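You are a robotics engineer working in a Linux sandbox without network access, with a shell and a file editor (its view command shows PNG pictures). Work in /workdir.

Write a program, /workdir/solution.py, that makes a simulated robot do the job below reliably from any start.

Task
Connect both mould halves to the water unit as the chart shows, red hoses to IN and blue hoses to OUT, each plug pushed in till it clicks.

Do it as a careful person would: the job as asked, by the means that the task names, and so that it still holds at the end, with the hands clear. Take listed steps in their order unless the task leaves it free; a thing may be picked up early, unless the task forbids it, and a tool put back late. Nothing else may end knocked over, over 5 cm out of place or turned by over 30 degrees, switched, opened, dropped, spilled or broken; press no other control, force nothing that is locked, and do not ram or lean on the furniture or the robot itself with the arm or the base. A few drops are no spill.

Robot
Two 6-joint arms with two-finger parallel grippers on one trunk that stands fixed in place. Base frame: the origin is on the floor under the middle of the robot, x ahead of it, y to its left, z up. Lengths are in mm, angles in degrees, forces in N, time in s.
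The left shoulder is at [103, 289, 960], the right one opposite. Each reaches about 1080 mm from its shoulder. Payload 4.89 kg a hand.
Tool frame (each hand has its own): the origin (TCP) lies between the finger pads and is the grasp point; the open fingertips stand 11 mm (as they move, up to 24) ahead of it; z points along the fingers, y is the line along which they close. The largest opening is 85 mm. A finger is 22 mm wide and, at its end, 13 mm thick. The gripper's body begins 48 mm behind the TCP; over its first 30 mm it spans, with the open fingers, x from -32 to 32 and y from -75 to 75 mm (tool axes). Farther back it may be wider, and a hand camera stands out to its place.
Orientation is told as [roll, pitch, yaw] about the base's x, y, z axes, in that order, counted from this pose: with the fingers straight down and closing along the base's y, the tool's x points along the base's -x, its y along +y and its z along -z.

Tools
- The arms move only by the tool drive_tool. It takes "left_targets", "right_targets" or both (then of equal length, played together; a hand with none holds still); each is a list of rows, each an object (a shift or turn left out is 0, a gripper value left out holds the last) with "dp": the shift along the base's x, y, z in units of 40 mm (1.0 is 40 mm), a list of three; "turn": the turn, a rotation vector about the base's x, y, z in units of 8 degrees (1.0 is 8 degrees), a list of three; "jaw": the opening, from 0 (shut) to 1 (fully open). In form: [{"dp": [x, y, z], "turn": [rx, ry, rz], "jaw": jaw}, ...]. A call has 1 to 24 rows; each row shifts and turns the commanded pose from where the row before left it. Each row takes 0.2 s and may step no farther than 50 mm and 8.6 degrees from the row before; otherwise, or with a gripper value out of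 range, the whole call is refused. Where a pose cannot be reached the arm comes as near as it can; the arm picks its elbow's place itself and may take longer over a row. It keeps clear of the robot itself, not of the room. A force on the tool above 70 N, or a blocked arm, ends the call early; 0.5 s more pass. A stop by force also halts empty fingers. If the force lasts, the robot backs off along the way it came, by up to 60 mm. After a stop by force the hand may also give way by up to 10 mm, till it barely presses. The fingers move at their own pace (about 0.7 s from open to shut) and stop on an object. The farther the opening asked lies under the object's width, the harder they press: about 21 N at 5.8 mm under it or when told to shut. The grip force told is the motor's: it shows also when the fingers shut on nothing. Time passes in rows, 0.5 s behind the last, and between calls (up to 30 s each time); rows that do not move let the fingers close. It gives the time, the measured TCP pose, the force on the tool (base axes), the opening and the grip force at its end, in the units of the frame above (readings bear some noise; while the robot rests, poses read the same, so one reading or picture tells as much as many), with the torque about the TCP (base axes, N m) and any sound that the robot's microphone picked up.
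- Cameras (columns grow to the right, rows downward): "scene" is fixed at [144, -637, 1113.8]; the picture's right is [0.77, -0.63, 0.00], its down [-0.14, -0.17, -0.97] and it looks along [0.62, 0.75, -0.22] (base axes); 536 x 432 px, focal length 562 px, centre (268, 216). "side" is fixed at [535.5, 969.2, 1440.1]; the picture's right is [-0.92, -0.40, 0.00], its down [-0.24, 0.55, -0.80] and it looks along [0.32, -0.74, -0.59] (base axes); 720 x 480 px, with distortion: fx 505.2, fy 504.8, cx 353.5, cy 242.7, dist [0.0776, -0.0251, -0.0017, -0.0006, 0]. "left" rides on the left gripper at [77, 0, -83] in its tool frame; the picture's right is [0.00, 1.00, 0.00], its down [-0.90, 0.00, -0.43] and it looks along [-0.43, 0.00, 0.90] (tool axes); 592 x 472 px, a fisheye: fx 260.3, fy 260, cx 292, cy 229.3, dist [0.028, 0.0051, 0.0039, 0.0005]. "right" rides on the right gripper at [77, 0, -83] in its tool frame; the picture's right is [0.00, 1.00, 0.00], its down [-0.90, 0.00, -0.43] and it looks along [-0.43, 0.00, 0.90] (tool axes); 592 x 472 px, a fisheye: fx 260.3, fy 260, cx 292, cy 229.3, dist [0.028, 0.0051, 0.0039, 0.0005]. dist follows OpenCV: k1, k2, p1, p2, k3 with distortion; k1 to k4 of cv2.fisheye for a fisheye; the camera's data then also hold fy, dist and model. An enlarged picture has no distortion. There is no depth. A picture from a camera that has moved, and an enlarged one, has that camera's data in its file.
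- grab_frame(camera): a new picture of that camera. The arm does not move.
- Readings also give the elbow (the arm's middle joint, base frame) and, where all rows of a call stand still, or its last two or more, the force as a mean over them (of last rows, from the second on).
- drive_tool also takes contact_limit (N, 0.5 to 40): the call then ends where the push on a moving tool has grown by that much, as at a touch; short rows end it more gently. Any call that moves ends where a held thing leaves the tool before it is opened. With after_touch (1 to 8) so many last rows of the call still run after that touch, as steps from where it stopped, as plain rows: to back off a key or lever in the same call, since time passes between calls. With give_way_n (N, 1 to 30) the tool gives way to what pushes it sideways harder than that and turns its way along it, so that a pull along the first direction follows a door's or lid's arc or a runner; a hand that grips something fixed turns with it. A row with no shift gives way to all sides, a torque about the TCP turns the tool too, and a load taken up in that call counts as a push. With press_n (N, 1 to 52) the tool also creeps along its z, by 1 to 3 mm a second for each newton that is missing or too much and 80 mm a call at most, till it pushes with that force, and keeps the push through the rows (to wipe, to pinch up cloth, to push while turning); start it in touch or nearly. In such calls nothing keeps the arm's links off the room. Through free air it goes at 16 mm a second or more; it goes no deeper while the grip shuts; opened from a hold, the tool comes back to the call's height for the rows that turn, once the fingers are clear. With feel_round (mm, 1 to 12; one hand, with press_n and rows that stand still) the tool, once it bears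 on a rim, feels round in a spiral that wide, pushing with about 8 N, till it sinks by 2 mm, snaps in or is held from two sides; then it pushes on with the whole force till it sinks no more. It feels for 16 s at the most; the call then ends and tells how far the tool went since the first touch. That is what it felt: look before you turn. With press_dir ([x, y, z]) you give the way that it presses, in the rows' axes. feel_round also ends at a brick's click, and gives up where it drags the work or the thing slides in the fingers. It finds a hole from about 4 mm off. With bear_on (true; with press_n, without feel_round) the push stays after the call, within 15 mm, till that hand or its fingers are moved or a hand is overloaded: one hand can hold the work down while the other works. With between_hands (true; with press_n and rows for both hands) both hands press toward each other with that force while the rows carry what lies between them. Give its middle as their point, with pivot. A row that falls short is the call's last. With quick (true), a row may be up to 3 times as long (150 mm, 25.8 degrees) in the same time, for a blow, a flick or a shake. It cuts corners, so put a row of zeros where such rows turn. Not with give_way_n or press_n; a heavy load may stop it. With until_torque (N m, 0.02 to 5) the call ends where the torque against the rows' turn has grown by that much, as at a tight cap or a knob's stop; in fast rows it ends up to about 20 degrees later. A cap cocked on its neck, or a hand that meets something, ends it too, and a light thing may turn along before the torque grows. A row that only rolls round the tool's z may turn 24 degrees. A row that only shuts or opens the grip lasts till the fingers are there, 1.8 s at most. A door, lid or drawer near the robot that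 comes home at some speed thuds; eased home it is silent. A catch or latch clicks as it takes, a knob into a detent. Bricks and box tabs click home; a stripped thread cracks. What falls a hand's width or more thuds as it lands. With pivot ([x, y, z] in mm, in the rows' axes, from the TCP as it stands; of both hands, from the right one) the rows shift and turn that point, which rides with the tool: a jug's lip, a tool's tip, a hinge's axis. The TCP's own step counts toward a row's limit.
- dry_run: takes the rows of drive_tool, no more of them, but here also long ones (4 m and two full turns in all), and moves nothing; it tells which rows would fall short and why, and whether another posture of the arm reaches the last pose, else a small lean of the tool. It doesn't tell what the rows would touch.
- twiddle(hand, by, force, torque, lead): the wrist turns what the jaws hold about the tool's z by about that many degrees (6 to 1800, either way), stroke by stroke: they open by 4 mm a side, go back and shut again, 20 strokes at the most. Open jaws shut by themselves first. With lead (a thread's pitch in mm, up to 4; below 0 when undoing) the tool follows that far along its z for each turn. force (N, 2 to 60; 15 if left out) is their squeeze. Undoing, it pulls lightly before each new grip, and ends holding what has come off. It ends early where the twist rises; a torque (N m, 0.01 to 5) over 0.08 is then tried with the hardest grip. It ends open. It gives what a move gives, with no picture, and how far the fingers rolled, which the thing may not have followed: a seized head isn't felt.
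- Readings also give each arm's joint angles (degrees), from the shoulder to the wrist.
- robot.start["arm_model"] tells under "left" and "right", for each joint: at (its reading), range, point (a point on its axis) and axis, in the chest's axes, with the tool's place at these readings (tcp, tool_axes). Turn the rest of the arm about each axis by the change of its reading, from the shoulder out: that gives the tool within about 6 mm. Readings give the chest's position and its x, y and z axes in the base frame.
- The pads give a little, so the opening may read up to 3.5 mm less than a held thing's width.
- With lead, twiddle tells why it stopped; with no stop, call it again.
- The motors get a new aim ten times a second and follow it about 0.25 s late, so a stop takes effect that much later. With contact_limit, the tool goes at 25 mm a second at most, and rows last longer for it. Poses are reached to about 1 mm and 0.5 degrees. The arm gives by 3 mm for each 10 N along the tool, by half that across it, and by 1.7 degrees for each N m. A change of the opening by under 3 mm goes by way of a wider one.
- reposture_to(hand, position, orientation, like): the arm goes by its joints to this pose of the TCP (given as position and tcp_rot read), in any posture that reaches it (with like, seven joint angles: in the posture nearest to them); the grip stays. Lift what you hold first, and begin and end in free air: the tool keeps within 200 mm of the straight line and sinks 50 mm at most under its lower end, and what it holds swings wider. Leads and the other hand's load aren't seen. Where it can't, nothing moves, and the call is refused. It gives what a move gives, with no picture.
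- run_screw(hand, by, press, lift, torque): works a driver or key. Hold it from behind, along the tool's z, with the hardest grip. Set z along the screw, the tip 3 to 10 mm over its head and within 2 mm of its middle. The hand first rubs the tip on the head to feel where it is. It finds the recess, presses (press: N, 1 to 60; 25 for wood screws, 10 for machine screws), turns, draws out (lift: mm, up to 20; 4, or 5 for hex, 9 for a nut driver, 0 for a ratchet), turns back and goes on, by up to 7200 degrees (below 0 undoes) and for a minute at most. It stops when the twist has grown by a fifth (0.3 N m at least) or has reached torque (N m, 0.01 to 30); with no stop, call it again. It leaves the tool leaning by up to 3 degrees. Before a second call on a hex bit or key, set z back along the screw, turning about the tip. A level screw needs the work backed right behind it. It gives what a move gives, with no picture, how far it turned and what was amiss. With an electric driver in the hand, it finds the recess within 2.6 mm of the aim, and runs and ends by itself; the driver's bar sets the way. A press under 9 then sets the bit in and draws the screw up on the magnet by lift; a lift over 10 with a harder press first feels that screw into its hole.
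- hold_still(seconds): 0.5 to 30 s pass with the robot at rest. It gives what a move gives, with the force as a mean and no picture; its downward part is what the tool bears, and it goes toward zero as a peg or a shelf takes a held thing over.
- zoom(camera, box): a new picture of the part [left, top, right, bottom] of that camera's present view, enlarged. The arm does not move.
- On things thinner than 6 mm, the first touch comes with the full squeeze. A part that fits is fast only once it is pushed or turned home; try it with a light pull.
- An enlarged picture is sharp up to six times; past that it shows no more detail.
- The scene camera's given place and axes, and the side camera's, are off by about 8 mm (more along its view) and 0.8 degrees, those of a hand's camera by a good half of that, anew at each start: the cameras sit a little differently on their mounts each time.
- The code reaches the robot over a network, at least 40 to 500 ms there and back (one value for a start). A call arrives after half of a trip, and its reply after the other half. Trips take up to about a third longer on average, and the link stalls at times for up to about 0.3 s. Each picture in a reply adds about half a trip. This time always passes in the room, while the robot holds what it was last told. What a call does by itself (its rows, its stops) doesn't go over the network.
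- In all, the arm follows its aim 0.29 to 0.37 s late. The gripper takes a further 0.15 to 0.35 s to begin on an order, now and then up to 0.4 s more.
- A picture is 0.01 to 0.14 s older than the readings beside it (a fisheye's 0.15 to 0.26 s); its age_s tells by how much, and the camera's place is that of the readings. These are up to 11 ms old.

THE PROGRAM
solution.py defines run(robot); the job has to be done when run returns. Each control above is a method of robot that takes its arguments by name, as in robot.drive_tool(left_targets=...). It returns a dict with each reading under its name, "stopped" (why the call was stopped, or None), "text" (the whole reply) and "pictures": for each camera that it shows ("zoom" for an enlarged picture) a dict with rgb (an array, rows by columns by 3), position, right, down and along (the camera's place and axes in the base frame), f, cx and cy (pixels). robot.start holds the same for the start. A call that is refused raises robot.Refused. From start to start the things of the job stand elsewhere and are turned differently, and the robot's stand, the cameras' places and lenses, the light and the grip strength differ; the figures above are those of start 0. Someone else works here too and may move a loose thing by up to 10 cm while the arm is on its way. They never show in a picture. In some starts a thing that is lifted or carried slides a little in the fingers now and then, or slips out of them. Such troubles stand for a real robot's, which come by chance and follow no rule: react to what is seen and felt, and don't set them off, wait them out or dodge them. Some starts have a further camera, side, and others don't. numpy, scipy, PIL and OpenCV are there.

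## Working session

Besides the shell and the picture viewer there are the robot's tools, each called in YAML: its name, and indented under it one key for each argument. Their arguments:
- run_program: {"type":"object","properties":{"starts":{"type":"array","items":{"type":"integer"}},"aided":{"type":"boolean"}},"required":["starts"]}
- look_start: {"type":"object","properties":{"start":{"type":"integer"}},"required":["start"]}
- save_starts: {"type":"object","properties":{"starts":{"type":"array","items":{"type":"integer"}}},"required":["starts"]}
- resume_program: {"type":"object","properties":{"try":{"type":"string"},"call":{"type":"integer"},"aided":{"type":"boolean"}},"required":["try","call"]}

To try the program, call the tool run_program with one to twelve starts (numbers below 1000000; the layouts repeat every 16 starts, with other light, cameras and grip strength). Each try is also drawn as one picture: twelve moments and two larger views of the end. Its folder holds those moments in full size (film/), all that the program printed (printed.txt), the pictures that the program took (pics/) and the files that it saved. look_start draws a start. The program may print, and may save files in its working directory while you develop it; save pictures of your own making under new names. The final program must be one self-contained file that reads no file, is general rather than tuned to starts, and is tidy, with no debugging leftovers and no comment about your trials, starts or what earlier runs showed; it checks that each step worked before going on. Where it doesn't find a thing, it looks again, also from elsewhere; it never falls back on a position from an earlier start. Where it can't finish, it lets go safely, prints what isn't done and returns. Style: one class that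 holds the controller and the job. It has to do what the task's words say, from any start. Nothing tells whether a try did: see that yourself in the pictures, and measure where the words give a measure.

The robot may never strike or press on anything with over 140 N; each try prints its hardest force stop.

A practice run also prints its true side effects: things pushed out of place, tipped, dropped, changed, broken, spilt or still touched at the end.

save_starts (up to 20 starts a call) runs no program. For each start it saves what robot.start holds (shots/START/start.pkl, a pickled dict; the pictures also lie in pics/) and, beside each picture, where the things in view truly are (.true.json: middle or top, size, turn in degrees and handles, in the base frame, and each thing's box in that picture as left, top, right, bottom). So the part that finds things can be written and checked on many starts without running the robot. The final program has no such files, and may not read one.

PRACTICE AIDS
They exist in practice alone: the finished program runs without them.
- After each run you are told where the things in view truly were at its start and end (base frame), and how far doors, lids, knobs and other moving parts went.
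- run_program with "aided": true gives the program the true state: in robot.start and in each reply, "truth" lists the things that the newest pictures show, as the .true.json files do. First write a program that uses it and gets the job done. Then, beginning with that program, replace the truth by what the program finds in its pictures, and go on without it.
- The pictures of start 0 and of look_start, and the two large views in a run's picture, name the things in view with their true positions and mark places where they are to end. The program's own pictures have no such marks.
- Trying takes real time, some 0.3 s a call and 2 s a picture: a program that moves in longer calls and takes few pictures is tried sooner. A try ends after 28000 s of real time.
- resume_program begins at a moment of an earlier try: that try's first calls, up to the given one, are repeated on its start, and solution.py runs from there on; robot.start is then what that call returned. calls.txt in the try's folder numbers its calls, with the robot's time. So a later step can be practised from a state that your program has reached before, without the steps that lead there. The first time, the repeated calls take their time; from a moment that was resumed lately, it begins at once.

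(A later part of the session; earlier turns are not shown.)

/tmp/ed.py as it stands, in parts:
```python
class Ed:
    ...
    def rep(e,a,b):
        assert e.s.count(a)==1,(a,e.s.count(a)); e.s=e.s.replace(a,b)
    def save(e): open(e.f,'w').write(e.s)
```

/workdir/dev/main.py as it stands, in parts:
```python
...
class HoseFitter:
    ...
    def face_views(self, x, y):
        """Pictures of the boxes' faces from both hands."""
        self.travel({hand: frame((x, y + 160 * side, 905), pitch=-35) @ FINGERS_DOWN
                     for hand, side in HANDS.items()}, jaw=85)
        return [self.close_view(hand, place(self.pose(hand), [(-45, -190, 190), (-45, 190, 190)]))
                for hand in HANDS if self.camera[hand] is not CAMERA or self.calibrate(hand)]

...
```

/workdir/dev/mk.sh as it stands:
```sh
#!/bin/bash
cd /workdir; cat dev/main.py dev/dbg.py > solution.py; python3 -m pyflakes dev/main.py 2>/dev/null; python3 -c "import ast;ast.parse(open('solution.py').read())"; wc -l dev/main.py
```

```bash
cd /workdir; sed -n 380,760p dev/main.py
```

```text
    def face_views(self, x, y):
        """Pictures of the boxes' faces from both hands."""
        self.travel({hand: frame((x, y + 160 * side, 905), pitch=-35) @ FINGERS_DOWN
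                     for hand, side in HANDS.items()}, jaw=85)
        return [self.close_view(hand, place(self.pose(hand), [(-45, -190, 190), (-45, 190, 190)]))
                for hand in HANDS if self.camera[hand] is not CAMERA or self.calibrate(hand)]

    def find_boxes(self):
        """Looks along the bench until all sockets are found, and places the boxes by them."""
        rings, views = [], []
        for x, y in ((710, 140), (720, 280), (720, 0), (680, 200), (740, 80), (660, 420), (660, -140)):
            for view in self.face_views(x, y):
                views.append(view)
                for ring in self.find_rings(view):
                    if all(abs(ring.centre[1] - known.centre[1]) > 25 for known in rings):
                        rings.append(ring)
            rings.sort(key=lambda ring: -ring.centre[1])
            calibrated = all(camera is not CAMERA for camera in self.camera.values())
            if calibrated and [ring.colour for ring in rings] == [socket.colour for socket in self.sockets]:
                height = np.median([ring.centre[2] for ring in rings])
                fits = {name: self.fit_box(name, rings, views, height) for name in BOXES}
                if min(share for _, share in fits.values()) > 0.6:
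                    self.boxes = {name: pose for name, (pose, _) in fits.items()}
                    self.table = np.mean([pose[2, 3] for pose in self.boxes.values()]) - SOCKET_HEIGHT
                    return
            if len(rings) >= len(self.sockets):
                rings, views = [], []
        raise Setback('the sockets were not found')

    def socket_scores(self, view, socket, faces):
        """How well a socket shows if its box stands at each of the faces (x, y, z, yaw): empty, and with a plug."""
        ahead, aside = heading(faces[:, 3:]), heading(faces[:, 3:] + 90)

        def share(colour, points):
            x, y, z = points.T[..., None]
            return self.shows(view, colour, faces[:, None, :3] + x * ahead + (y + socket.y) * aside + z * UP).mean(1)

        arc = heading(np.linspace(-80, 80, 5))[:, ::-1]
        top = share(socket.colour, 12.3 * arc) * share('brass', 8.5 * arc)
        bottom = share(socket.colour, -12.3 * arc) * share('brass', -8 * arc) ** 2
        return np.sqrt(top * bottom), np.sqrt(top * share(socket.colour, SLEEVE))

    def follow_box(self, name, views):
        """Finds a box anew if it has moved, and notes the sockets that have lost their plugs."""
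        face, sockets = self.boxes[name], [socket for socket in self.sockets if socket.box == name]
        view = min(views, key=lambda view: abs(view.eye[1] - face[1, 3]))

        def search(start, shifts, turns):
            tries = start + grid(shifts, shifts, (0,), turns)
            scores = [self.socket_scores(view, socket, tries) for socket in sockets]
            merits = np.mean([np.maximum(full, empty / 2) if socket.filled else empty
                              for socket, (empty, full) in zip(sockets, scores)], 0)
            return tries[merits.argmax()], merits.max()

        old = np.append(face[:3, 3], yaw_of(face))
        best, merit = search(old, np.arange(-5, 6), np.arange(-2, 3))
        if merit < 0.65:
            rough, _ = search(old, np.arange(-108, 109, 3), np.arange(-32, 33, 4))
            moved, moved_merit = search(rough, np.arange(-3, 4), np.arange(-3, 4))
            if moved_merit > max(merit + 0.1, 0.4):
                best, rings = moved, [(socket.colour, socket.y) for socket in sockets]
                self.boxes[name], _ = self.fit_rings(view, frame(best[:3], best[3]), rings, (3, 3, 1, 3), (2, 1.5, 1),
                                                     arc=100)
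        for socket in sockets:
            empty, full = self.socket_scores(view, socket, best[None])
            if empty > 0.6 * full + 0.1 and not self.holds_plug(socket):
                socket.filled = socket.latched = False

    def follow_boxes(self):
        views = self.face_views(*self.boxes['water unit'][:2, 3] - (160, 30))
        for name in BOXES:
            self.follow_box(name, views)
        self.boxes_in_doubt = False

    def mouth(self, socket):
        return self.boxes[socket.box] @ frame((0, socket.y, 0))

    def clearance(self, points):
        """How far each of the points is from the boxes."""
        room = np.inf
        for name, face in self.boxes.items():
            half = np.array(BOXES[name].size) / 2
            out = abs(local(face, points) - (half[0], 0, half[2] - SOCKET_HEIGHT)) - half
            room = np.minimum(room, np.linalg.norm(np.maximum(out, 0), axis=-1) + np.minimum(out.max(-1), 0))
        return room

    # Finding the hoses

    def plug_scores(self, view, colour, centres, yaws):
        """How well plugs at these places match: a coloured sleeve between a brass nose and a steel ferrule."""
        ahead = heading(yaws)[:, None]
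        toward = (view.eye - centres)[:, None]
        toward = unit(toward - ahead * np.sum(toward * ahead, -1, keepdims=True))
        aside = np.cross(toward, ahead)

        def share(colour, points):
            x, y, z = np.array(points, float).T[..., None]
            return self.shows(view, colour, centres[:, None] + x * ahead + y * aside + z * toward).mean(1)

        sleeve = share(colour, grid((-17, -13, -8, -3, 1), (-6, 0, 6), (7,)))
        nose = share('brass', [(8, -5, 7), (8, 0, 8), (8, 5, 7), (18, 0, 3), (22, 0, 3), (26, 0, 3)])
        hose = share(colour, [(-33, 0, 3), (-38, 0, 3)])
        ferrule = share(colour, [(-23, 0, 6), (-25, 0, 6)])
        flanks = share(colour, grid((-14, 0), (-13, 13), (0,))) + share('brass', grid((22, 27), (-9, 9), (0,)))
        return sleeve ** 2 * np.sqrt(nose) * (0.8 + 0.2 * hose) * (1 - 0.3 * ferrule) * (1 - 0.3 * flanks)

    def find_plugs(self, view):
        """The plugs that lie free in front of the boxes or beside them."""
        plugs = []
        filled = [self.project(view, place(self.mouth(socket), (-SEATED, 0, 0)))
                  for socket in self.sockets if socket.filled]
        for colour in ('red', 'blue'):
            collars = (view.masks['brass'] > 0.3) & (cv2.dilate(view.masks[colour], np.ones((7, 7))) > 0.7)
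            _, _, stats, middles = cv2.connectedComponentsWithStats(collars.astype(np.uint8))
            for collar in self.on_level(view, middles[1:][stats[1:, 4] >= 3], PLUG_RADIUS):
                if np.linalg.norm(collar - view.eye) > 650 or self.clearance(collar) < 0:
                    continue
                best = np.append(collar, 0)
                for step, turns in ((3, np.arange(-180, 180, 12)), (1, np.arange(-12, 13, 2))):
                    tries = best + grid(step * np.arange(-4, 5), step * np.arange(-4, 5), (0,), turns)
                    centres = tries[:, :3] - 9 * heading(tries[:, 3])
                    scores = self.plug_scores(view, colour, centres, tries[:, 3])
                    best, centre = tries[scores.argmax()], centres[scores.argmax()]
                pixel = self.project(view, centre)
                if scores.max() > 0.4 and all(np.linalg.norm(pixel - other) > 7 for other in filled):
                    plugs.append(Record(colour=colour, pose=frame(centre, best[3]), view=view, score=scores.max(),
                                        side=None))
        return plugs

    def trace(self, plug, ends):
        """Follows a plug's hose. Gives the cost and path of the best way to each end, and the path as far as it shows."""
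        view, turns = plug.view, np.arange(-24., 25, 6)
        goals = [self.on_level(view, self.project(view, place(end.pose, [(-TIP - 4, 0, 0), (0, 0, 0)])), 5) for end in ends]
        paths = self.on_level(view, self.project(view, place(plug.pose, [[(-TIP - 2, 0, 0)]])), 5)
        yaws, costs = np.array([yaw_of(plug.pose) + 180]), np.zeros(1)
        ways, open_ways = [(np.inf, None)] * len(ends), []
        for length in range(STEP, 500, STEP):
            parents = np.repeat(np.arange(len(yaws)), len(turns))
            bends = np.tile(turns, len(yaws))
            yaws = yaws[parents] + bends
            points = paths[parents, -1] + STEP * heading(yaws)
            costs = costs[parents] + ramp(self.shows(view, plug.colour, points), 0.7, 0.1) + 0.4 * (bends / 24) ** 2
            order = np.argsort(costs)
            cells = np.round(np.column_stack([points[:, :2] / 3, yaws / 9]))[order]
            keep = order[np.sort(np.unique(cells, axis=0, return_index=True)[1])[:500]]
            paths = np.concatenate([paths[parents[keep]], points[keep, None]], 1)
            yaws, costs = yaws[keep], costs[keep]
            open_ways.append((25 * costs[0] - min(length, 380), paths[0]))
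            for i, (rear, centre) in enumerate(goals):
                near = np.linalg.norm(paths[:, -1] - rear, axis=1) < 12
                near &= heading(yaws) @ unit(centre - rear) > 0.75
                if length > 260 and near.any() and costs[near][0] < ways[i][0]:
                    ways[i] = (costs[near][0], paths[near][0])
        return ways, min(open_ways, key=lambda way: way[0])[1]

    def pair_up(self, ends):
        """Joins plugs of one colour into hoses; where only one plug shows, the other is put at the hose's end."""
        traces = [self.trace(end, ends) for end in ends]
        ways = sorted((cost, i, j, path) for i, (ways, _) in enumerate(traces)
                      for j, (cost, path) in enumerate(ways) if i != j and cost < 12)
        single, joined = set(range(len(ends))), []
        for _, i, j, path in ways:
            if {i, j} <= single:
                single -= {i, j}
                joined.append((ends[i], path, ends[j]))
        for i in single:
            path = traces[i][1]
            if len(path) * STEP > 120:
                pose = frame(path[-1], bearing(path[-1] - path[-4])) @ frame((TIP, 0, 0))
                joined.append((ends[i], path, Record(pose=pose, view=ends[i].view, score=0, side=None)))
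        return [Record(plugs=[first, last], colour=first.colour, view=first.view,
                       line=np.vstack([place(first.pose, PLUG_LINE[::-1]), path, place(last.pose, PLUG_LINE)]))
                for first, path, last in joined]

    def find_hoses(self, views):
        """The hoses with a free plug. Each starts with the plug that is next, and names the socket for it."""
        seen = [plug for view in views for plug in self.find_plugs(view)]
        seen.sort(key=lambda plug: np.linalg.norm(plug.pose[:3, 3] - plug.view.eye) / 500 - plug.score)
        hoses = []
        for colour in ('red', 'blue'):
            filled = [socket for socket in self.sockets if socket.colour == colour and socket.filled]
            sides = [socket.side for socket in filled]
            ends = []
            for plug in seen:
                apart = [np.linalg.norm(plug.pose[:3, 3] - other.pose[:3, 3]) for other in ends]
                if plug.colour == colour and min(apart, default=np.inf) > 17 and len(ends) + len(filled) < 4:
                    ends.append(plug)
            ends += [Record(colour=colour, pose=self.mouth(socket) @ frame((-SEATED, 0, 0)), score=0, side=socket.side,
                            view=views['AB'.index(socket.side)]) for socket in filled if sides.count(socket.side) == 1]
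            found = sorted(self.pair_up(ends), key=lambda hose: -hose.line[:, 1].mean())
            loose = [hose for hose in found if not any(plug.side for plug in hose.plugs)]
            for side, outward in (('A', 1), ('B', -1)):
                if side in sides:
                    options = [hose for hose in found if {plug.side for plug in hose.plugs} == {side, None}]
                else:
                    options = loose[::outward]
                    if len(loose) == 1 and not sides:
                        middle = loose[0].line[:, 1].mean() - self.boxes['water unit'][1, 3]
                        options = loose if outward * middle > 0 else []
                hoses += [self.assign(hose, side, outward) for hose in options[:1]]
        return hoses

    def assign(self, hose, side, outward):
        """Gives a hose its next socket, the water unit's first, and turns it to start with the plug for that."""
        first, last = hose.plugs
        if first.side or not last.side and outward * (first.pose[1, 3] - last.pose[1, 3]) > 0:
            hose.plugs, hose.line = hose.plugs[::-1], hose.line[::-1]
        free = [socket for socket in self.sockets if (socket.colour, socket.side, socket.filled) == (hose.colour, side, False)]
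        hose.socket = max(free, key=lambda socket: socket.box == 'water unit')
        hose.loose = len(free) == 2
        hose.plugs = hose.plugs[:len(free)]
        return hose

    def find_table_edge(self, views):
        """The x of the bench's front edge, where the colour changes all along it."""
        xs = self.boxes['water unit'][0, 3] - np.arange(130., 400, 2)
        change = 0
        for view in views:
            points = grid(xs, view.eye[1] + np.arange(-200, 201, 10), (self.table,))
            colours = np.log(self.sample(view.rgb, self.project(view, points)) + 0.05)
            colours[~self.in_sight(view, points)] = np.nan
            steps = np.nan_to_num(np.diff(colours.reshape(len(xs), -1, 3), axis=0))
            change += np.linalg.norm(np.median(steps, 1), axis=1)
        return xs[np.argmax(change > 0.5 * change.max())]

    def locate_pixels(self, view):
        """Places a view's coloured pixels: on the table, or higher where the views from above agree on that."""
        view.places = {}
        for colour, mask in view.masks.items():
            pixels = np.argwhere(mask > 0.6)[:, ::-1]
            points = np.array([self.on_level(view, pixels, height) for height in HEIGHTS])
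            support = np.mean([self.sample(cv2.GaussianBlur(other.masks[colour], (0, 0), 1), self.project(other, points))
                               for other in self.overview if other is not view], 0)
            best = np.argmax(support >= 0.9 * support.max(0) - 0.08, 0)
            view.places[colour] = points[0], points[best, np.arange(len(best))]

    def look_over(self):
        """Looks down on the bench, from other places too while a plug is missing."""
        centre = self.boxes['water unit'][:2, 3]
        looks = []
        for x, y, z, tilt in ((-95, 220, 260, 2), (-50, 300, 300, 0), (-150, 170, 300, 5)):
            self.travel({hand: frame((*(centre + (x, y * side)), self.table + z), pitch=-tilt) @ FINGERS_DOWN
                         for hand, side in HANDS.items()}, jaw=85)
            self.overview = [self.wide_view(hand) for hand in HANDS]
            self.table_edge = self.table_edge or self.find_table_edge(self.overview)
            if self.boxes_in_doubt or not all(self.holds_plug(socket) for socket in self.sockets if socket.filled):
                self.follow_boxes()
            for view in self.overview:
                self.locate_pixels(view)
            hoses = self.find_hoses(self.overview)
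            seen = sum(plug.score > 0 for hose in hoses for plug in hose.plugs)
            looks.append((seen + len(hoses), hoses))
            if seen == sum(not socket.filled for socket in self.sockets):
                break
        return max(looks, key=lambda look: look[0])[1]

    def holds_plug(self, socket):
        sleeve = place(self.mouth(socket), SLEEVE)
        return any(self.shows(view, socket.colour, sleeve).mean() > 0.4 for view in self.overview)

    # Planning

    @staticmethod
    def stretch(hand, tool):
        return np.linalg.norm(place(tool, WRIST)[:2] - SHOULDER * (1, HANDS[hand]))

    def nearer_hand(self, *tools):
        return min(HANDS, key=lambda hand: max(self.stretch(hand, tool) for tool in tools))

    def hand_room(self, tool, opening):
        return self.clearance(place(tool, hand_shape(opening))).min()

    def clutter(self, view, colour, line, radius):
        """Points on all hoses and plugs but the one of that colour that lies along the line."""
        own = cKDTree(self.on_level(view, self.project(view, line), HEIGHTS[0]))
        places = [np.zeros((1, 3))]
        for name, (low, points) in view.places.items():
            if name in (colour, 'brass'):
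                slant = -unit(low - view.eye)[:, 2].clip(max=-0.4)
                points = points[own.query(low)[0] > radius / slant + 3]
            places.append(points)
        return np.vstack(places)

    def finger_room(self, clutter, spot, opening):
        """How far the clutter is from where the fingers come down and shut. What is raised counts as nearer."""
        places = abs((clutter - spot[:3, 3])[:, :2] @ spot[:2, :2]) - (12, opening / 2 + 12)
        return np.min(np.linalg.norm(places.clip(min=0), axis=1) - 3 * ramp(clutter[:, 2] - self.table, 10, 25))

    def plan_grasp(self, pose, colour, way, view, margin):
        """The grasp with most room. The fingers may come down askew, as they turn the plug when they shut."""
        clutter = self.clutter(view, colour, place(pose, grid(np.arange(-36, 35, 2), (0,), (0,))), way.radius)
        grasps = []
        for turn, pitch, roll in way.leans:
            spot = pose @ frame((way.middle, 0, 0), turn)
            leaning = spot @ frame(roll=roll) @ frame(pitch=pitch) @ FINGERS_DOWN
            for spare in (10, 5):
                opening = 2 * way.radius + spare + 0.3 * abs(turn)
                lowest = local(spot, place(leaning, hand_shape(opening)))[:, 2].min()
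                tool = leaning @ frame((0, 0, (lowest + way.radius - 0.6) / -local(spot, place(leaning, UP))[2]))
                room, free = self.hand_room(tool, opening), self.finger_room(clutter, spot, opening)
                merit = min(room, 10) + 3 * min(free, 4) + 0.4 * spare - 0.08 * abs(turn) - 0.2 * abs(roll)
                merit -= 0.2 * max(abs(yaw_of(spot)) - 80, 0)
                usable = (room > 2 * margin and free > 0.5 + margin and abs(yaw_of(spot)) < 125 - 5 * margin
                          and spot[0, 3] > self.table_edge + 10 * margin
                          and min(self.stretch(hand, tool) for hand in HANDS) < REACH)
                grasps.append(Record(pose=pose, colour=colour, way=way, spot=spot, tool=tool, opening=opening,
                                     merit=merit, usable=usable))
        return max(grasps, key=lambda grasp: (grasp.usable, grasp.merit))

    def holds(self, hose):
        """The places where a hose can be gripped, each as its index on the line and a grasp."""
        grasps = [(index, self.plan_grasp(plug.pose, hose.colour, BY_THE_PLUG, plug.view, 1))
                  for index, plug in zip((4, len(hose.line) - 5), hose.plugs) if plug.score]
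        for index in range(10, len(hose.line) - (10 if hose.loose else 22), 3):
            along = hose.line[index + 2] - hose.line[index - 2]
            pose, share = self.fit_hose(hose.view, frame(hose.line[index], bearing(along * np.sign(along[0]))), hose.colour)
            if share > 0.7:
                grasps.append((index, self.plan_grasp(pose, hose.colour, BY_THE_HOSE, hose.view, 1)))
        return [(index, grasp) for index, grasp in grasps if grasp.usable]

    @staticmethod
    def dragged(line, index, moves):
        """The hose's line after each move (x, y, turn) of one point: near parts go along, far parts trail behind."""
        holds = line[index] + moves[:, None] * (1, 1, 0)
        lengths = np.linalg.norm((line - line[index])[:, :2], axis=1)[:, None]
        carried = heading(bearing(line - line[index]) + moves[:, 2:])
        trailing = heading(bearing(line - holds))
        stiff = ramp(STEP * abs(np.arange(len(line)) - index), 450, 100)[:, None]
        return holds + lengths * (stiff * carried + (1 - stiff) * trailing)

    @staticmethod
    def moves(hose, index):
        """Moves (x, y, turn) for a point of a hose, the first of them none. A plugged-in hose can only swing."""
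        if hose.loose:
            return np.vstack([(0, 0, 0), grid(np.arange(-100, 101, 20), np.arange(-100, 101, 20), (-20, 0, 20))])
        arm = hose.line[index] - hose.line[(index + len(hose.line) - 8) // 2]
        return np.array([(*(place(frame(yaw=turn), arm) - arm)[:2], turn) for turn in (0, *range(-55, 56, 10))])

    def stays_on_table(self, lines, index, moves):
        """After which moves the plugs keep off the bench's edge, even if the hose straightens out from the hand."""
        arms = STEP * (np.array([0, lines.shape[1] - 1]) - index)
        tangent = bearing(lines[0, index + 2] - lines[0, index - 2])
        ends = lines[:, [0, -1], 0]
        straight = lines[:, index, :1] + arms * heading(tangent + moves[:, 2:])[..., 0]
        nearest = np.where(abs(arms) < 290, np.minimum(ends, straight), ends)
        return np.all(nearest > np.minimum(self.table_edge + 30, ends[0] - 1), 1)

    def hindrance(self, hose, lines, clutter, other, end):
        """How hemmed in the plug at that end of the other hose is, for each of these lines of the hose."""
        nodes = np.arange(7) if end == 0 else -1 - np.arange(7)
        if other is not hose:
            gaps = np.linalg.norm((lines[:, :, None] - other.line[nodes])[..., :2], axis=-1).min((1, 2))
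            return (60 - gaps).clip(min=0) ** 2 / 40
        plugs = lines[:, nodes]
        lacks = [50 - clutter.query(plugs[..., :2])[0].min(1), 70 - self.clearance(plugs).min(1),
                 2 * (self.table_edge + 55 - plugs[..., 0].min(1)), abs(bearing(plugs[:, 0] - plugs[:, -1])) - 70]
        if not hose.loose:
            # Bent back nearer to the boxes than this, it would spring forward again.
            lacks.append(2 * (plugs[:, 3, 0] - hose.line[-1, 0] + 135))
        return np.sum(np.clip(lacks, 0, None) ** 2, 0) / 40

    def shifts(self, hose, hoses):
        """The best ways to lay this hose elsewhere for the sake of the first hose's plug, each with its gain."""
        line = np.vstack([hose.line, (hose.line[1:] + hose.line[:-1]) / 2])
        clutter = cKDTree(self.clutter(hose.view, hose.colour, line, PLUG_RADIUS)[:, :2])
        for index, grasp in self.holds(hose):
            moves = self.moves(hose, index)
            lines = self.dragged(hose.line, index, moves)
            wanted, *others = [self.hindrance(hose, lines, clutter, other, end)
                               for other in hoses for end in range(len(other.plugs))]
            part = lines if hose.loose else lines[:, :index + 1]
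            harm = 0.2 * sum(others) + 2 * (10 - self.clearance(part).min(1)).clip(min=0)
            harm += 2 * (self.table_edge + 25 - part[..., 0].min(1)).clip(min=0)
            way = np.linspace(lines[0, index, :2], lines[:, index, :2], 6)[2:]
            harm += 0.5 * (30 - clutter.query(way)[0].min(0)).clip(min=0)
            gains = wanted[0] - wanted - (harm - harm[0]).clip(min=-5) - 0.05 * np.linalg.norm(moves, axis=1)
            gains[~self.stays_on_table(lines, index, moves)] = 0
            used = sum(np.linalg.norm(grasp.spot[:3, 3] - spot) < 15 for spot in self.used_holds)
            far = np.linalg.norm(grasp.spot[:3, 3] - hoses[0].line[3])
            for i in np.argsort(-gains)[:12]:
```

```bash
cd /workdir; sed -n 760,1100p dev/main.py
```

```text
            for i in np.argsort(-gains)[:12]:
                if gains[i] > 0 and wanted[0] - wanted[i] > 2:
                    yield gains[i] + 0.5 * grasp.merit - 10 * used - 0.03 * far, grasp, moves[i]

    def plan_shift(self, hoses):
        """Which hose to grip and where to lay it so that the first hose's plug comes free: hand, grasp and motion."""
        near = [hose for hose in hoses if cKDTree(hose.line).query(hoses[0].line[:7])[0].min() < 60]
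        options = [option for hose in near for option in self.shifts(hose, hoses)]
        for _, grasp, (x, y, turn) in sorted(options, key=lambda option: -option[0]):
            centre = grasp.spot[:3, 3]
            motion = frame(centre + (x, y, 0), turn) @ frame(-centre)
            path = [self.blend(grasp.tool, motion @ grasp.tool, share) for share in np.linspace(0, 1, 8)]
            hand = self.nearer_hand(*path)
            if all(self.hand_room(tool, grasp.opening) > 1 and self.stretch(hand, tool) < REACH for tool in path):
                return hand, grasp, motion
        return None

    def plan_roll(self, mouth, grip):
        """The least roll about the plug's axis that keeps the hand off the boxes when the plug is home."""
        body = hand_shape(RELEASE)
        body = body[body[:, 2] < -14]
        rooms = {roll: self.clearance(place(mouth @ frame((-SEATED, 0, 0), roll=roll) @ grip, body)).min()
                 for roll in range(-45, 46, 5)}
        roll = max(rooms, key=lambda roll: min(rooms[roll], 7) - 0.05 * abs(roll))
        if rooms[roll] < 1:
            raise Setback('there is no room for the hand at the socket')
        return roll

    def plan_carry(self, start, goal, grip):
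        """A way between two low poses that passes over the hoses and round the boxes."""
        rise = self.table + CARRY_HEIGHT - (goal @ np.linalg.inv(grip))[2, 3]
        above = frame(rise * UP) @ goal
        lifted = frame(max(above[2, 3] - start[2, 3], 10) * UP) @ start
        load = np.vstack([hand_shape(2 * PLUG_RADIUS)[::3], local(grip, grid((0, 14, TIP), (-6, 6), (0,)))])
        needed = min(12, *(self.clearance(place(tool, load)).min() - 1 for tool in (lifted, above)))
        for first, second in sorted(grid(*[(0, 25, 50, 80, 120)] * 2), key=sum):
            path = [lifted, frame((-first, 0, 0)) @ lifted, frame((-second, 0, 0)) @ above, above]
            if all(self.clearance(place(self.blend(a, b, share), load)).min() > needed
                   for a, b in zip(path, path[1:]) for share in np.linspace(0, 1, 25)):
                return path + [goal]
        raise Setback('there is no free way for the plug')

    @staticmethod
    def blend(start, goal, share):
        pose = start + share * (goal - start)
        turn = Rotation.from_matrix(goal[:3, :3] @ start[:3, :3].T).as_rotvec()
        pose[:3, :3] = Rotation.from_rotvec(share * turn).as_matrix() @ start[:3, :3]
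        return pose

    # Moving

    def pose(self, hand):
        roll, pitch, yaw = self.now[hand + '_tcp_rot']
        return frame(self.now[hand + '_position'], yaw, pitch, roll) @ FINGERS_DOWN

    def force(self, hand):
        return np.array(self.now[hand + '_wrist_force'])

    def drive(self, rows, **options):
        """Plays rows for one or both hands and tells whether they ran to their end.

        A plug clicks as it latches, and pops as it comes loose; the plugs near the hand are then in doubt.
        """
        count = max(map(len, rows.values()))
        for first in range(0, count, 24):
            targets = {hand + '_targets': (steps + [{'dp': [0, 0, 0]}] * count)[first:min(first + 24, count)]
                       for hand, steps in rows.items()}
            self.now = self.robot.drive_tool(**targets, **options)
            heard = ' '.join(line for line in self.now['text'].splitlines() if line.startswith('heard'))
            self.clicked |= 'snap' in heard or 'click' in heard
            if 'pop' in heard:
                for socket in self.sockets:
                    socket.latched &= all(abs(self.pose(hand)[1, 3] - self.mouth(socket)[1, 3]) > 130 for hand in rows)
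            if self.now['stopped']:
                return False
        return True

    @staticmethod
    def rows(path, step=45, rests=1, jaw=None):
        rows = []
        for start, goal in zip(path, path[1:]):
            shift = goal[:3, 3] - start[:3, 3]
            turn = Rotation.from_matrix(goal[:3, :3] @ start[:3, :3].T).as_rotvec(degrees=True)
            count = int(np.ceil(max(np.linalg.norm(shift) / step, np.linalg.norm(turn) / 8) - 1e-6))
            rows += [{'dp': (shift / count / 40).tolist(), 'turn': (turn / count / 8).tolist()} for _ in range(count)]
        rows += [{'dp': [0, 0, 0]}] * rests
        return rows if jaw is None else [{**row, 'jaw': jaw / 85} for row in rows]

    def travel(self, goals, jaw=None):
        """Moves through the free air above the boxes."""
        if not self.drive({hand: self.rows([self.pose(hand), goal], rests=2, jaw=jaw) for hand, goal in goals.items()}):
            raise Setback('a hand was stopped on its way')

    def creep(self, hand, path, start=None, limit=15):
        """Moves slowly among the things, ready to stop at a touch."""
        start = self.pose(hand) if start is None else start
        if not self.drive({hand: self.rows([start, *path])}, contact_limit=limit):
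            raise Setback('the hand met something or lost the plug')
        if np.linalg.norm(self.pose(hand)[:3, 3] - path[-1][:3, 3]) > 8:
            raise Setback('the hand fell short')

    def slide(self, hand, shift, step=45, rests=1, **options):
        return self.drive({hand: self.rows([np.eye(4), frame(shift)], step, rests)}, **options)

    def set_jaw(self, hand, opening):
        self.drive({hand: [{'jaw': opening / 85}, {'dp': [0, 0, 0]}]})
        return self.now[hand + '_grip_width']

    def touch_down(self, hand, depth):
        """Lowers the hand until it touches, so far at most, and eases off."""
        rows = self.rows([np.eye(4), frame(-depth * UP), frame((1 - depth) * UP)], max(1.5, depth / 20), rests=0)
        self.drive({hand: rows}, contact_limit=4, after_touch=1)

    def approach(self, hand, tool, opening):
        """Parks the other hand and brings this one to just above a pose."""
        other = next(name for name in HANDS if name != hand)
        self.travel({hand: frame((self.table + SAFE_HEIGHT - tool[2, 3]) * UP) @ tool,
                     other: frame((520, 480 * HANDS[other], self.table + 330)) @ FINGERS_DOWN}, jaw=opening)
        self.creep(hand, [frame(45 * UP) @ tool])

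    def let_go(self, hand):
        """Lays down the plug that the hand still holds, and rises to the free air; it opens wider if it snags."""
        if not self.boxes or self.pose(hand)[2, 3] > self.table + SAFE_HEIGHT - 10:
            return
        if self.now[hand + '_grasp_force'] > 4:
            drop = place(self.pose(hand), hand_shape(2 * PLUG_RADIUS))[:, 2].min() - self.table
            if self.now[hand + '_grip_width'] > 14 and drop > 8:
                if self.clearance(self.pose(hand)[:3, 3]) < 80:
                    self.slide(hand, (-45, 0, 0), contact_limit=8)
                self.touch_down(hand, drop)
            self.set_jaw(hand, max(self.now[hand + '_grip_width'], RELEASE))
        back = (8, 0, -30)
        for opening, limit in ((45, 10), (85, 10), (85, 20), (85, 30)):
            clear = self.pose(hand) @ frame(back)
            top = frame((self.table + SAFE_HEIGHT - clear[2, 3]) * UP) @ clear
            if self.drive({hand: self.rows([self.pose(hand), clear, top], rests=0)}, contact_limit=limit):
                return
            self.set_jaw(hand, opening)
            back = (-10, 0, 0)

    # The job

    def pick(self, hand, grasp):
        """Takes a closer look from above the grasp, comes down on the table and grips."""
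        self.approach(hand, grasp.tool, grasp.opening)
        view = self.close_view(hand, place(grasp.pose, grid((-45, 40), (-40, 40), (0,))))
        self.locate_pixels(view)
        if grasp.way is BY_THE_HOSE:
            pose, share = self.fit_hose(view, grasp.pose, grasp.colour)
        else:
            pose, share = self.fit_plug(view, grasp.pose, grasp.colour, (6, 6, 3, 8, 5),
                                        [(), (6,), (-6,), (0, 6), (0, -6), (-8, 0, 8), (-16, 0, 16)], nose=True)
        if share < 0.55:
            raise Setback('the hose is no longer where it was seen')
        if abs(pose[2, 0]) < 0.08:
            pose = frame(pose[:3, 3], yaw_of(pose))
        grasp = self.plan_grasp(pose, grasp.colour, grasp.way, view, margin=0)
        if not grasp.usable:
            raise Setback('there is no room for the fingers')
        if abs(grasp.opening - view.opening) > 1.5:
            self.set_jaw(hand, grasp.opening)
        self.creep(hand, [frame(35 * UP) @ grasp.tool, frame(6 * UP) @ grasp.tool], view.tool, limit=8)
        self.touch_down(hand, 10)
        if self.pose(hand)[2, 3] > grasp.tool[2, 3] + 5:
            raise Setback('a finger came down on something')
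        if not -3 < self.set_jaw(hand, grasp.way.shut) - 2 * grasp.way.radius < 2 or self.now[hand + '_grasp_force'] < 4:
            raise Setback('the fingers missed')

    def shift(self, hand, grasp, motion):
        """Lays a hose elsewhere."""
        self.used_holds.append(grasp.spot[:3, 3])
        self.pick(hand, grasp)
        lifted = frame(22 * UP) @ self.pose(hand)
        self.creep(hand, [lifted, motion @ lifted])
        self.touch_down(hand, 22)
        self.set_jaw(hand, 2 * grasp.way.radius + 10)

    def aim(self, hand, socket, grip):
        """Sees the held plug and the socket's ring in one picture and works out the pose that lines them up."""
        mouth = self.mouth(socket)
        for _ in range(4):
            held = place(self.pose(hand) @ np.linalg.inv(grip), grid((-TIP, TIP), (-10, 10), (-12, 12)))
            view = self.close_view(hand, np.vstack([held, place(mouth, grid((0,), (-16, 16), (-16, 16)))]))
            plug, share = self.fit_plug(view, view.tool @ np.linalg.inv(grip), socket.colour, (4, 1, 3, 1.5, 5),
                                        [(), (6,), (-6,), (0, 0, 0, 0, 14), (0, 0, 0, 0, -14), (-12,), (12,)], nose=False)
            if share < 0.55:
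                raise Setback('the plug does not sit well in the fingers')
            mouth, share = self.fit_rings(view, mouth, [(socket.colour, 0)], (3, 5, 5), (3, 2, 1),
                                          [(), (0, 4), (0, -4), (0, 0, 4), (0, 0, -4)], arc=110)
            if share < 0.55:
                raise Setback('the socket is not where it was seen')
            grip = np.linalg.inv(plug) @ view.tool
            roll = self.plan_roll(mouth, grip)
            goal = mouth @ frame((-TIP - STANDOFF, 0, 0), roll=roll) @ grip
            if np.linalg.norm(place(goal, local(view.tool, held)) - held, axis=1).max() < 4:
                return Record(mouth=mouth, grip=grip, roll=roll, start=view.tool, goal=goal)
            self.creep(hand, [goal], view.tool)
        raise Setback('the plug could not be lined up')

    def enter(self, hand, aim):
        """Eases the nose into the socket; gives how deep it went."""
        axis = aim.mouth[:3, 0]
        near, inside = (frame((STANDOFF + depth) * axis) @ aim.goal for depth in (-4, 9))
        self.drive({hand: self.rows([aim.start, aim.goal, near], rests=0) + self.rows([near, inside], step=1)},
                   contact_limit=7)
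        return (self.pose(hand)[:3, 3] - aim.goal[:3, 3]) @ axis - STANDOFF

    def is_fast(self, hand, axis, slack):
        """Tries the plug with a light pull."""
        start = self.pose(hand)[:3, 3]
        for _ in range(6):
            pull = (self.force(hand) - slack) @ axis
            if pull > 6:
                return True
            if (start - self.pose(hand)[:3, 3]) @ axis > 6:
                break
            self.slide(hand, (pull - 8.5) / STIFFNESS * axis, step=2, rests=3)
        return False

    def make_fast(self, hand, socket, mouth, roll, slack):
        """Tries a plug in its socket. While it is loose, the fingers straddle its ferrule and push on its sleeve."""
        for _ in range(3):
            if not self.clicked:
                self.set_jaw(hand, RELEASE)
                self.creep(hand, [mouth @ frame(AT_FERRULE, roll=roll) @ GRIP])
                self.set_jaw(hand, 9)
                self.slide(hand, 28 * mouth[:3, 0], step=1.5, rests=3, contact_limit=30)
                self.set_jaw(hand, RELEASE)
                self.creep(hand, [mouth @ frame(AT_SLEEVE, roll=roll) @ GRIP])
                if self.set_jaw(hand, 0) < 9:
                    raise Setback('the plug has dropped out')
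            socket.latched = self.is_fast(hand, mouth[:3, 0], slack)
            if socket.latched:
                break
            self.clicked = False
            self.slide(hand, 16 * mouth[:3, 0], step=1.5, rests=3, contact_limit=28)
        self.set_jaw(hand, RELEASE)

    def secure(self, socket):
        """Goes back to a plug that sits in its socket but may not be latched."""
        socket.tries += 1
        mouth = self.mouth(socket)
        roll = self.plan_roll(mouth, GRIP)
        tool = mouth @ frame(AT_FERRULE, roll=roll) @ GRIP
        hand = self.nearer_hand(tool)
        self.approach(hand, tool, RELEASE)
        self.clicked = False
        self.make_fast(hand, socket, mouth, roll, self.force(hand))

    def connect(self, hand, socket):
        """Carries the held plug to the socket and pushes it in till it clicks."""
        mouth, grip = self.mouth(socket), GRIP
        goal = mouth @ frame((-TIP - STANDOFF, 0, 0), roll=self.plan_roll(mouth, grip)) @ grip
        self.creep(hand, self.plan_carry(self.pose(hand), goal, grip))
        self.clicked = False
        for _ in range(6):
            aim = self.aim(hand, socket, grip)
            mouth, grip, axis, slack = aim.mouth, aim.grip, aim.mouth[:3, 0], self.force(hand)
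            depth = self.enter(hand, aim)
            if depth > 4.5:
                break
            self.slide(hand, -(depth + STANDOFF) * axis, step=8)
        else:
            raise Setback('the plug did not go in')
        socket.filled = True
        finger_gap = -local(mouth, place(self.pose(hand), FINGER))[:, 0].max()
        self.slide(hand, min(TIP - SEATED - depth + 7, finger_gap + 2) * axis, step=1.5, rests=3, contact_limit=28)
        self.make_fast(hand, socket, mouth, aim.roll, slack)

    def attempt(self, hoses):
        """One go at the next plug: it is connected, or freed first if it is hemmed in.

        A hose that is begun is finished first. Blue comes before red, as its loop lies inside the red one.
        """
        hoses.sort(key=lambda hose: (hose.socket.tries // 6, hose.loose, hose.colour != 'blue', -hose.line[:, 0].mean()))
        plug, socket = hoses[0].plugs[0], hoses[0].socket
        socket.tries += 1
        grasp = self.plan_grasp(plug.pose, socket.colour, TO_CONNECT, plug.view, margin=1)
        balked = socket.balked_at is not None and np.linalg.norm(plug.pose[:3, 3] - socket.balked_at) < 10
        plan = self.plan_shift(hoses) if balked or not (plug.score and grasp.usable) else None
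        if plan:
            socket.balked_at = None
            self.shift(*plan)
        elif plug.score:
            hand = self.nearer_hand(grasp.tool, self.mouth(socket) @ frame((-SEATED, 0, 0)) @ GRIP)
            socket.balked_at = plug.pose[:3, 3]
            self.pick(hand, grasp)
            socket.balked_at = None
            self.connect(hand, socket)

    def run(self):
        for _ in range(40):
            try:
                if not self.boxes:
                    self.find_boxes()
                hoses = self.look_over()
                unsure = [socket for socket in self.sockets if socket.filled and not socket.latched]
                if unsure and (not hoses or unsure[0].tries < 6):
                    self.secure(unsure[0])
                elif hoses:
                    self.attempt(hoses)
                else:
                    break
            except (Setback, self.robot.Refused) as setback:
                print('Trying again, as', setback)
                self.boxes_in_doubt = bool(self.boxes)
            for hand in HANDS:
                self.let_go(hand)
        missing = [socket.name for socket in self.sockets if not socket.latched]
        print('Not connected: ' + ', '.join(missing) if missing else 'All eight plugs are clicked in.')


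def run(robot):
    HoseFitter(robot).run()
```

```bash
cd /workdir; cat dev/dbg.py; cat dev/t10.py; cat dev/show.py; cat dev/ld.py; ls runs | tail -30
```

```text
# ---- development harness ----
import pickle, os, traceback
LOG = open('log.txt', 'a')
def r1(x): return np.round(np.array(x, float), 1).tolist()
def six(T): return r1([*T[:3, 3], *Rotation.from_matrix(T[:3, :3]).as_euler('ZYX', degrees=True)])
class Dbg(HoseFitter):
    n = 0
    truth = None
    def log(s, *a): print('%6.1f' % s.now['t'], *a, file=LOG, flush=True)
    def __init__(s, robot):
        super().__init__(robot)
        for name in ('zoom', 'grab_frame'):
            pass
    def wide_view(s, h):
        v = super().wide_view(h); s.wide = s.n; return v
    def keep(s, hand, reply, key):
        s.n += 1; s.truth = reply.get('truth')
        pickle.dump({'pic': dict(reply['pictures'][key]), 'hand': hand, 'truth': s.truth, 'camera': s.camera[hand], 'boxes': s.boxes, 'table': s.table,
                     'filled': [k.name for k in s.sockets if k.filled],
                     'read': {k: v for k, v in s.now.items() if k != 'pictures'}}, open('v%03d.pkl' % s.n, 'wb'))
        return reply
    def drive(s, rows, **o):
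        ok = super().drive(rows, **o)
        h = list(rows)[0]
        heard = [l for l in s.now['text'].splitlines() if l.startswith('heard')]
        if len(rows) == 1 or heard or not ok:
            s.log('   drv', h[0], len(rows[h]), o.get('contact_limit', ''), s.now[h + '_position'], s.now[h + '_tcp_rot'], 'F', s.now[h + '_wrist_force'], 'w', s.now[h + '_grip_width'], s.now[h + '_grasp_force'], (s.now['stopped'] or '')[:90], *heard)
        return ok
    def vs_truth(s, pose, colour):
        T = [t for t in s.truth or [] if t['name'] == colour + ' hose plug']
        if not T: return ''
        t = min(T, key=lambda t: np.linalg.norm(t['centre'] - pose[:3, 3]))
        return 'err %s tilt %s' % (six(np.linalg.inv(frame(t['centre'], t['yaw'] + 90)) @ pose)[:5], t['tilt'])
    def fit_plug(s, view, guess, colour, sigma, starts, nose):
        p, q = super().fit_plug(view, guess, colour, sigma, starts, nose)
        s.log(' hover' if nose else ' held', 'v%03d' % s.n, 'q %.2f' % q, 'd', six(np.linalg.inv(guess) @ p)[:5], 'at', six(p)[:5], s.vs_truth(p, colour)); s.lastplug = p
        return p, q
    def fit_rings(s, view, guess, rings, sigma, reaches, starts=((),), arc=175):
        p, q = super().fit_rings(view, guess, rings, sigma, reaches, starts, arc)
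        if arc < 170: s.log(' ring', 'q %.2f' % q, 'd', six(np.linalg.inv(guess) @ p)[:3], 'at', six(p)[:4], 'tip', r1(local(p, place(s.lastplug, (TIP, 0, 0)))))
        return p, q
    def find_boxes(s):
        super().find_boxes(); s.log('survey', s.n, {k: six(v)[:4] for k, v in s.boxes.items()}, [r1(c - CAMERA) for c in s.camera.values()])
    def follow_boxes(s):
        old = dict(s.boxes); super().follow_boxes()
        moved = {k: six(v)[:4] for k, v in s.boxes.items() if v is not old[k]}
        s.log('follow', s.n, moved, ''.join('.xX'[k.filled + k.latched] for k in s.sockets))
        if moved: print('moved', end='; ')
    def secure(s, k):
        s.log('SECURE', k.name); print('secure', end='; '); super().secure(k)
    def look_over(s):
        hoses = super().look_over()
        s.log('jobs v%03d' % s.wide, ' | '.join('%s %s' % (h.socket.name, [[round(x) for x in (*p.pose[:2, 3], yaw_of(p.pose), 100 * p.score)] for p in h.plugs]) for h in hoses))
        return hoses
    def say(s, g): return 'way %s at %s yaw %.0f lean %s open %.0f room %.1f merit %.1f %s' % ('C' if g.way is TO_CONNECT else 'P' if g.way is BY_THE_PLUG else 'H', r1(g.spot[:2, 3]), yaw_of(g.spot), six(g.tool @ FINGERS_DOWN)[4:], g.opening, s.hand_room(g.tool, g.opening), g.merit, g.usable)
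    def pick(s, hand, g):
        s.log('CHOSE', hand, g.colour, s.say(g)); return super().pick(hand, g)
    def plan_grasp(s, pose, colour, way, view, margin):
        g = super().plan_grasp(pose, colour, way, view, margin)
        if margin == 0: s.log(' regrasp', 'v%03d' % s.n, s.say(g))
        return g
    def connect(s, hand, socket):
        s.log(' connect', socket.name); return super().connect(hand, socket)
    def shift(s, hand, g, m):
        s.log(' SHIFT', r1(place(m, g.spot[:3, 3]) - g.spot[:3, 3]), r1(yaw_of(m))); print('shift', end='; '); return super().shift(hand, g, m)
    def attempt(s, hoses):
        try: super().attempt(hoses)
        except Exception as e:
            s.log(' SETBACK', repr(e)); raise
    def plan_roll(s, *a):
        r = super().plan_roll(*a)
        if r: s.log(' roll', r)
        return r
    def enter(s, *a):
        d = super().enter(*a); s.log(' enter depth %.1f' % d)
        return d
    def make_fast(s, *a):
        if not s.clicked: s.log(' press_home'); print('shoulder', end='; ')
        return super().make_fast(*a)
    def is_fast(s, *a):
        d = super().is_fast(*a); s.log(' fast', d, 'clicked', s.clicked); return d
import sys
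class Tap:
    def __init__(s, robot): s.robot = robot
    def __getattr__(s, k): return getattr(s.robot, k)
    def zoom(s, camera, box): return s.job.keep(camera, s.robot.zoom(camera=camera, box=box), 'zoom')
    def grab_frame(s, camera): return s.job.keep(camera, s.robot.grab_frame(camera=camera), camera)
def run(robot):
    tap = Tap(robot); job = Dbg(tap); tap.job = job
    job.run()
    print('t=%.0f pics=%d tries=%d' % (job.now['t'], job.n, sum(k.tries for k in job.sockets)))
import sys,time,re
from ld import *
class J(HoseFitter):
    def face_views(s,x,y): return s.V
    def holds_plug(s,k): return False
rng=np.random.default_rng(0)
def test(d,n,pert):
    j,views,truth=pair(d,n); j.__class__=J; j.V=views
    T={}
    for name,f in j.boxes.items():
        c=place(f,(85,0,0)); t=min([t for t in truth if t['name'] in('mould half','water unit')],key=lambda t:np.linalg.norm(np.array(t['centre'][:2])-c[:2]))
        T[name]=frame((*t['centre'][:2],772),t['yaw']+90)@frame((-85,0,0))
    for s in j.sockets:
        m=place(T[s.box],(-12,s.y,0)); s.filled=any(np.linalg.norm(np.array(t['centre'])-m)<8 for t in truth if 'plug' in t['name'])
    was=''.join('x' if s.filled else 'o' for s in j.sockets)
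    if pert:
        for name in j.boxes:
            a=rng.uniform(0,360); j.boxes[name]=frame(heading(a)*rng.uniform(0,100))@j.boxes[name]@frame(yaw=rng.uniform(-25,25))
    old=dict(j.boxes)
    t=time.time(); j.follow_boxes()
    print(d[4:],n,pert,'%.0fs'%(time.time()-t),*[('*' if f is not old[k] else '')+str(np.round([*local(T[k],f[:3,3])[:2],yaw_of(f)-yaw_of(T[k])]).astype(int).tolist()) for k,f in j.boxes.items()],was,''.join('x' if s.filled else 'o' for s in j.sockets),
      *['%d/%d'%tuple(np.round(np.array(j.socket_scores(min(views,key=lambda v:abs(v.eye[1]-j.boxes[s.box][1,3])),s,np.append(j.boxes[s.box][:3,3],yaw_of(j.boxes[s.box]))[None]))[:,0]*10)) for s in j.sockets])
for p in (0,1): test('016_start1',93,p)
for d in sys.argv[1:]:
    ns=[int(n) for n in re.findall(r'follow (\d+)',open('../runs/%s/log.txt'%d).read())]
    for n in (ns[0],ns[len(ns)//2],ns[-1]):
        for p in (0,1): test(d,n,p)
import sys
from ld import *
from cam import plane
from mont import mont
def top(f):
    o=[]
    d,n=f.rsplit(':',1); n=int(n)
    for k in (n-1,n):
        x=load('%s/v%03d.pkl'%(d,k)); p=dict(x['pic']); j,v,_=get('%s/v%03d.pkl'%(d,k)); p['position']=v.eye
        yc=x['boxes']['water unit'][1,3]
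        o.append(plane(p,[960,yc+520,749],[0,-1,0],[-1,0,0],650,250,1.6))
    im=np.hstack([o[0][:,:325],o[1][:,325:]])[...,::-1].copy()
    cv2.putText(im,f.split('/')[-1],(4,16),0,0.55,(0,255,255),1)
    return im
if __name__=='__main__':
    ims=[]
    for a in sys.argv[1:]:
        if ':' in a: ims.append(top('../runs/'+a))
        else:
            import re
            ims+=[top('../runs/%s:%s'%(a,n)) for n in re.findall(r'jobs v(\d+)',open(f'../runs/{a}/log.txt').read())][:12]
    mont(ims,cols=3,size=650)
from main import *
from cam import load
class Fake:
    def __init__(s,st): s.start=st
def get(f):
    x=load(f); j=HoseFitter(Fake(x['read'])); j.camera[x['hand']]=x['camera']; j.boxes=x['boxes']; j.table=x['table']
    for k in j.sockets: k.filled=k.name in x['filled']
    j.table_edge=600
    return j,j.make_view(x['hand'],x['pic']),x
def pair(d,n):
    j,a,x=get('../runs/%s/v%03d.pkl'%(d,n-1)); j,b,y=get('../runs/%s/v%03d.pkl'%(d,n))
    j.overview=[a,b]
    if j.table and a.fisheye is not None: j.locate_pixels(a); j.locate_pixels(b)
    return j,[a,b],(x['truth'] or [])+(y['truth'] or [])
013_start14
013_start15
013_start3
013_start4
013_start5
013_start6
013_start7
013_start8
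014_start0
015_start0
015_start6
016_start1
016_start11
016_start12
016_start13
016_start15
016_start3
016_start4
016_start5
016_start6
016_start7
016_start8
016_start9
017_start33
017_start34
017_start42
017_start45
018_start33
018_start42
018_start45
```

```bash
cd /workdir/dev; cat ed.py; python3 - <<'E'
from ed import Ed
e=Ed()
e.rep("""        views = self.face_views(*self.boxes['water unit'][:2, 3] - (160, 30))
""","""        x, y = self.boxes['water unit'][:2, 3]
        views = self.face_views(x - 160, y + 160) + self.face_views(x - 160, y - 160)
""")
e.save()
E
./mk.sh; awk 'length>120{print FILENAME": "FNR": "length}' main.py
```

```text
class Ed:
    def __init__(e,f='/workdir/dev/main.py'): e.f=f; e.s=open(f).read()
    def between(e,a,b,new):
        i=e.s.index(a); j=e.s.index(b,i); e.s=e.s[:i]+new+e.s[j:]
    def rep(e,a,b):
        assert e.s.count(a)==1,(a,e.s.count(a)); e.s=e.s.replace(a,b)
    def save(e): open(e.f,'w').write(e.s)
1074 dev/main.py
main.py: 282: 122
main.py: 512: 122
main.py: 514: 124
main.py: 589: 127
main.py: 613: 121
main.py: 697: 124
main.py: 926: 121
main.py: 945: 122
main.py: 1035: 121
```

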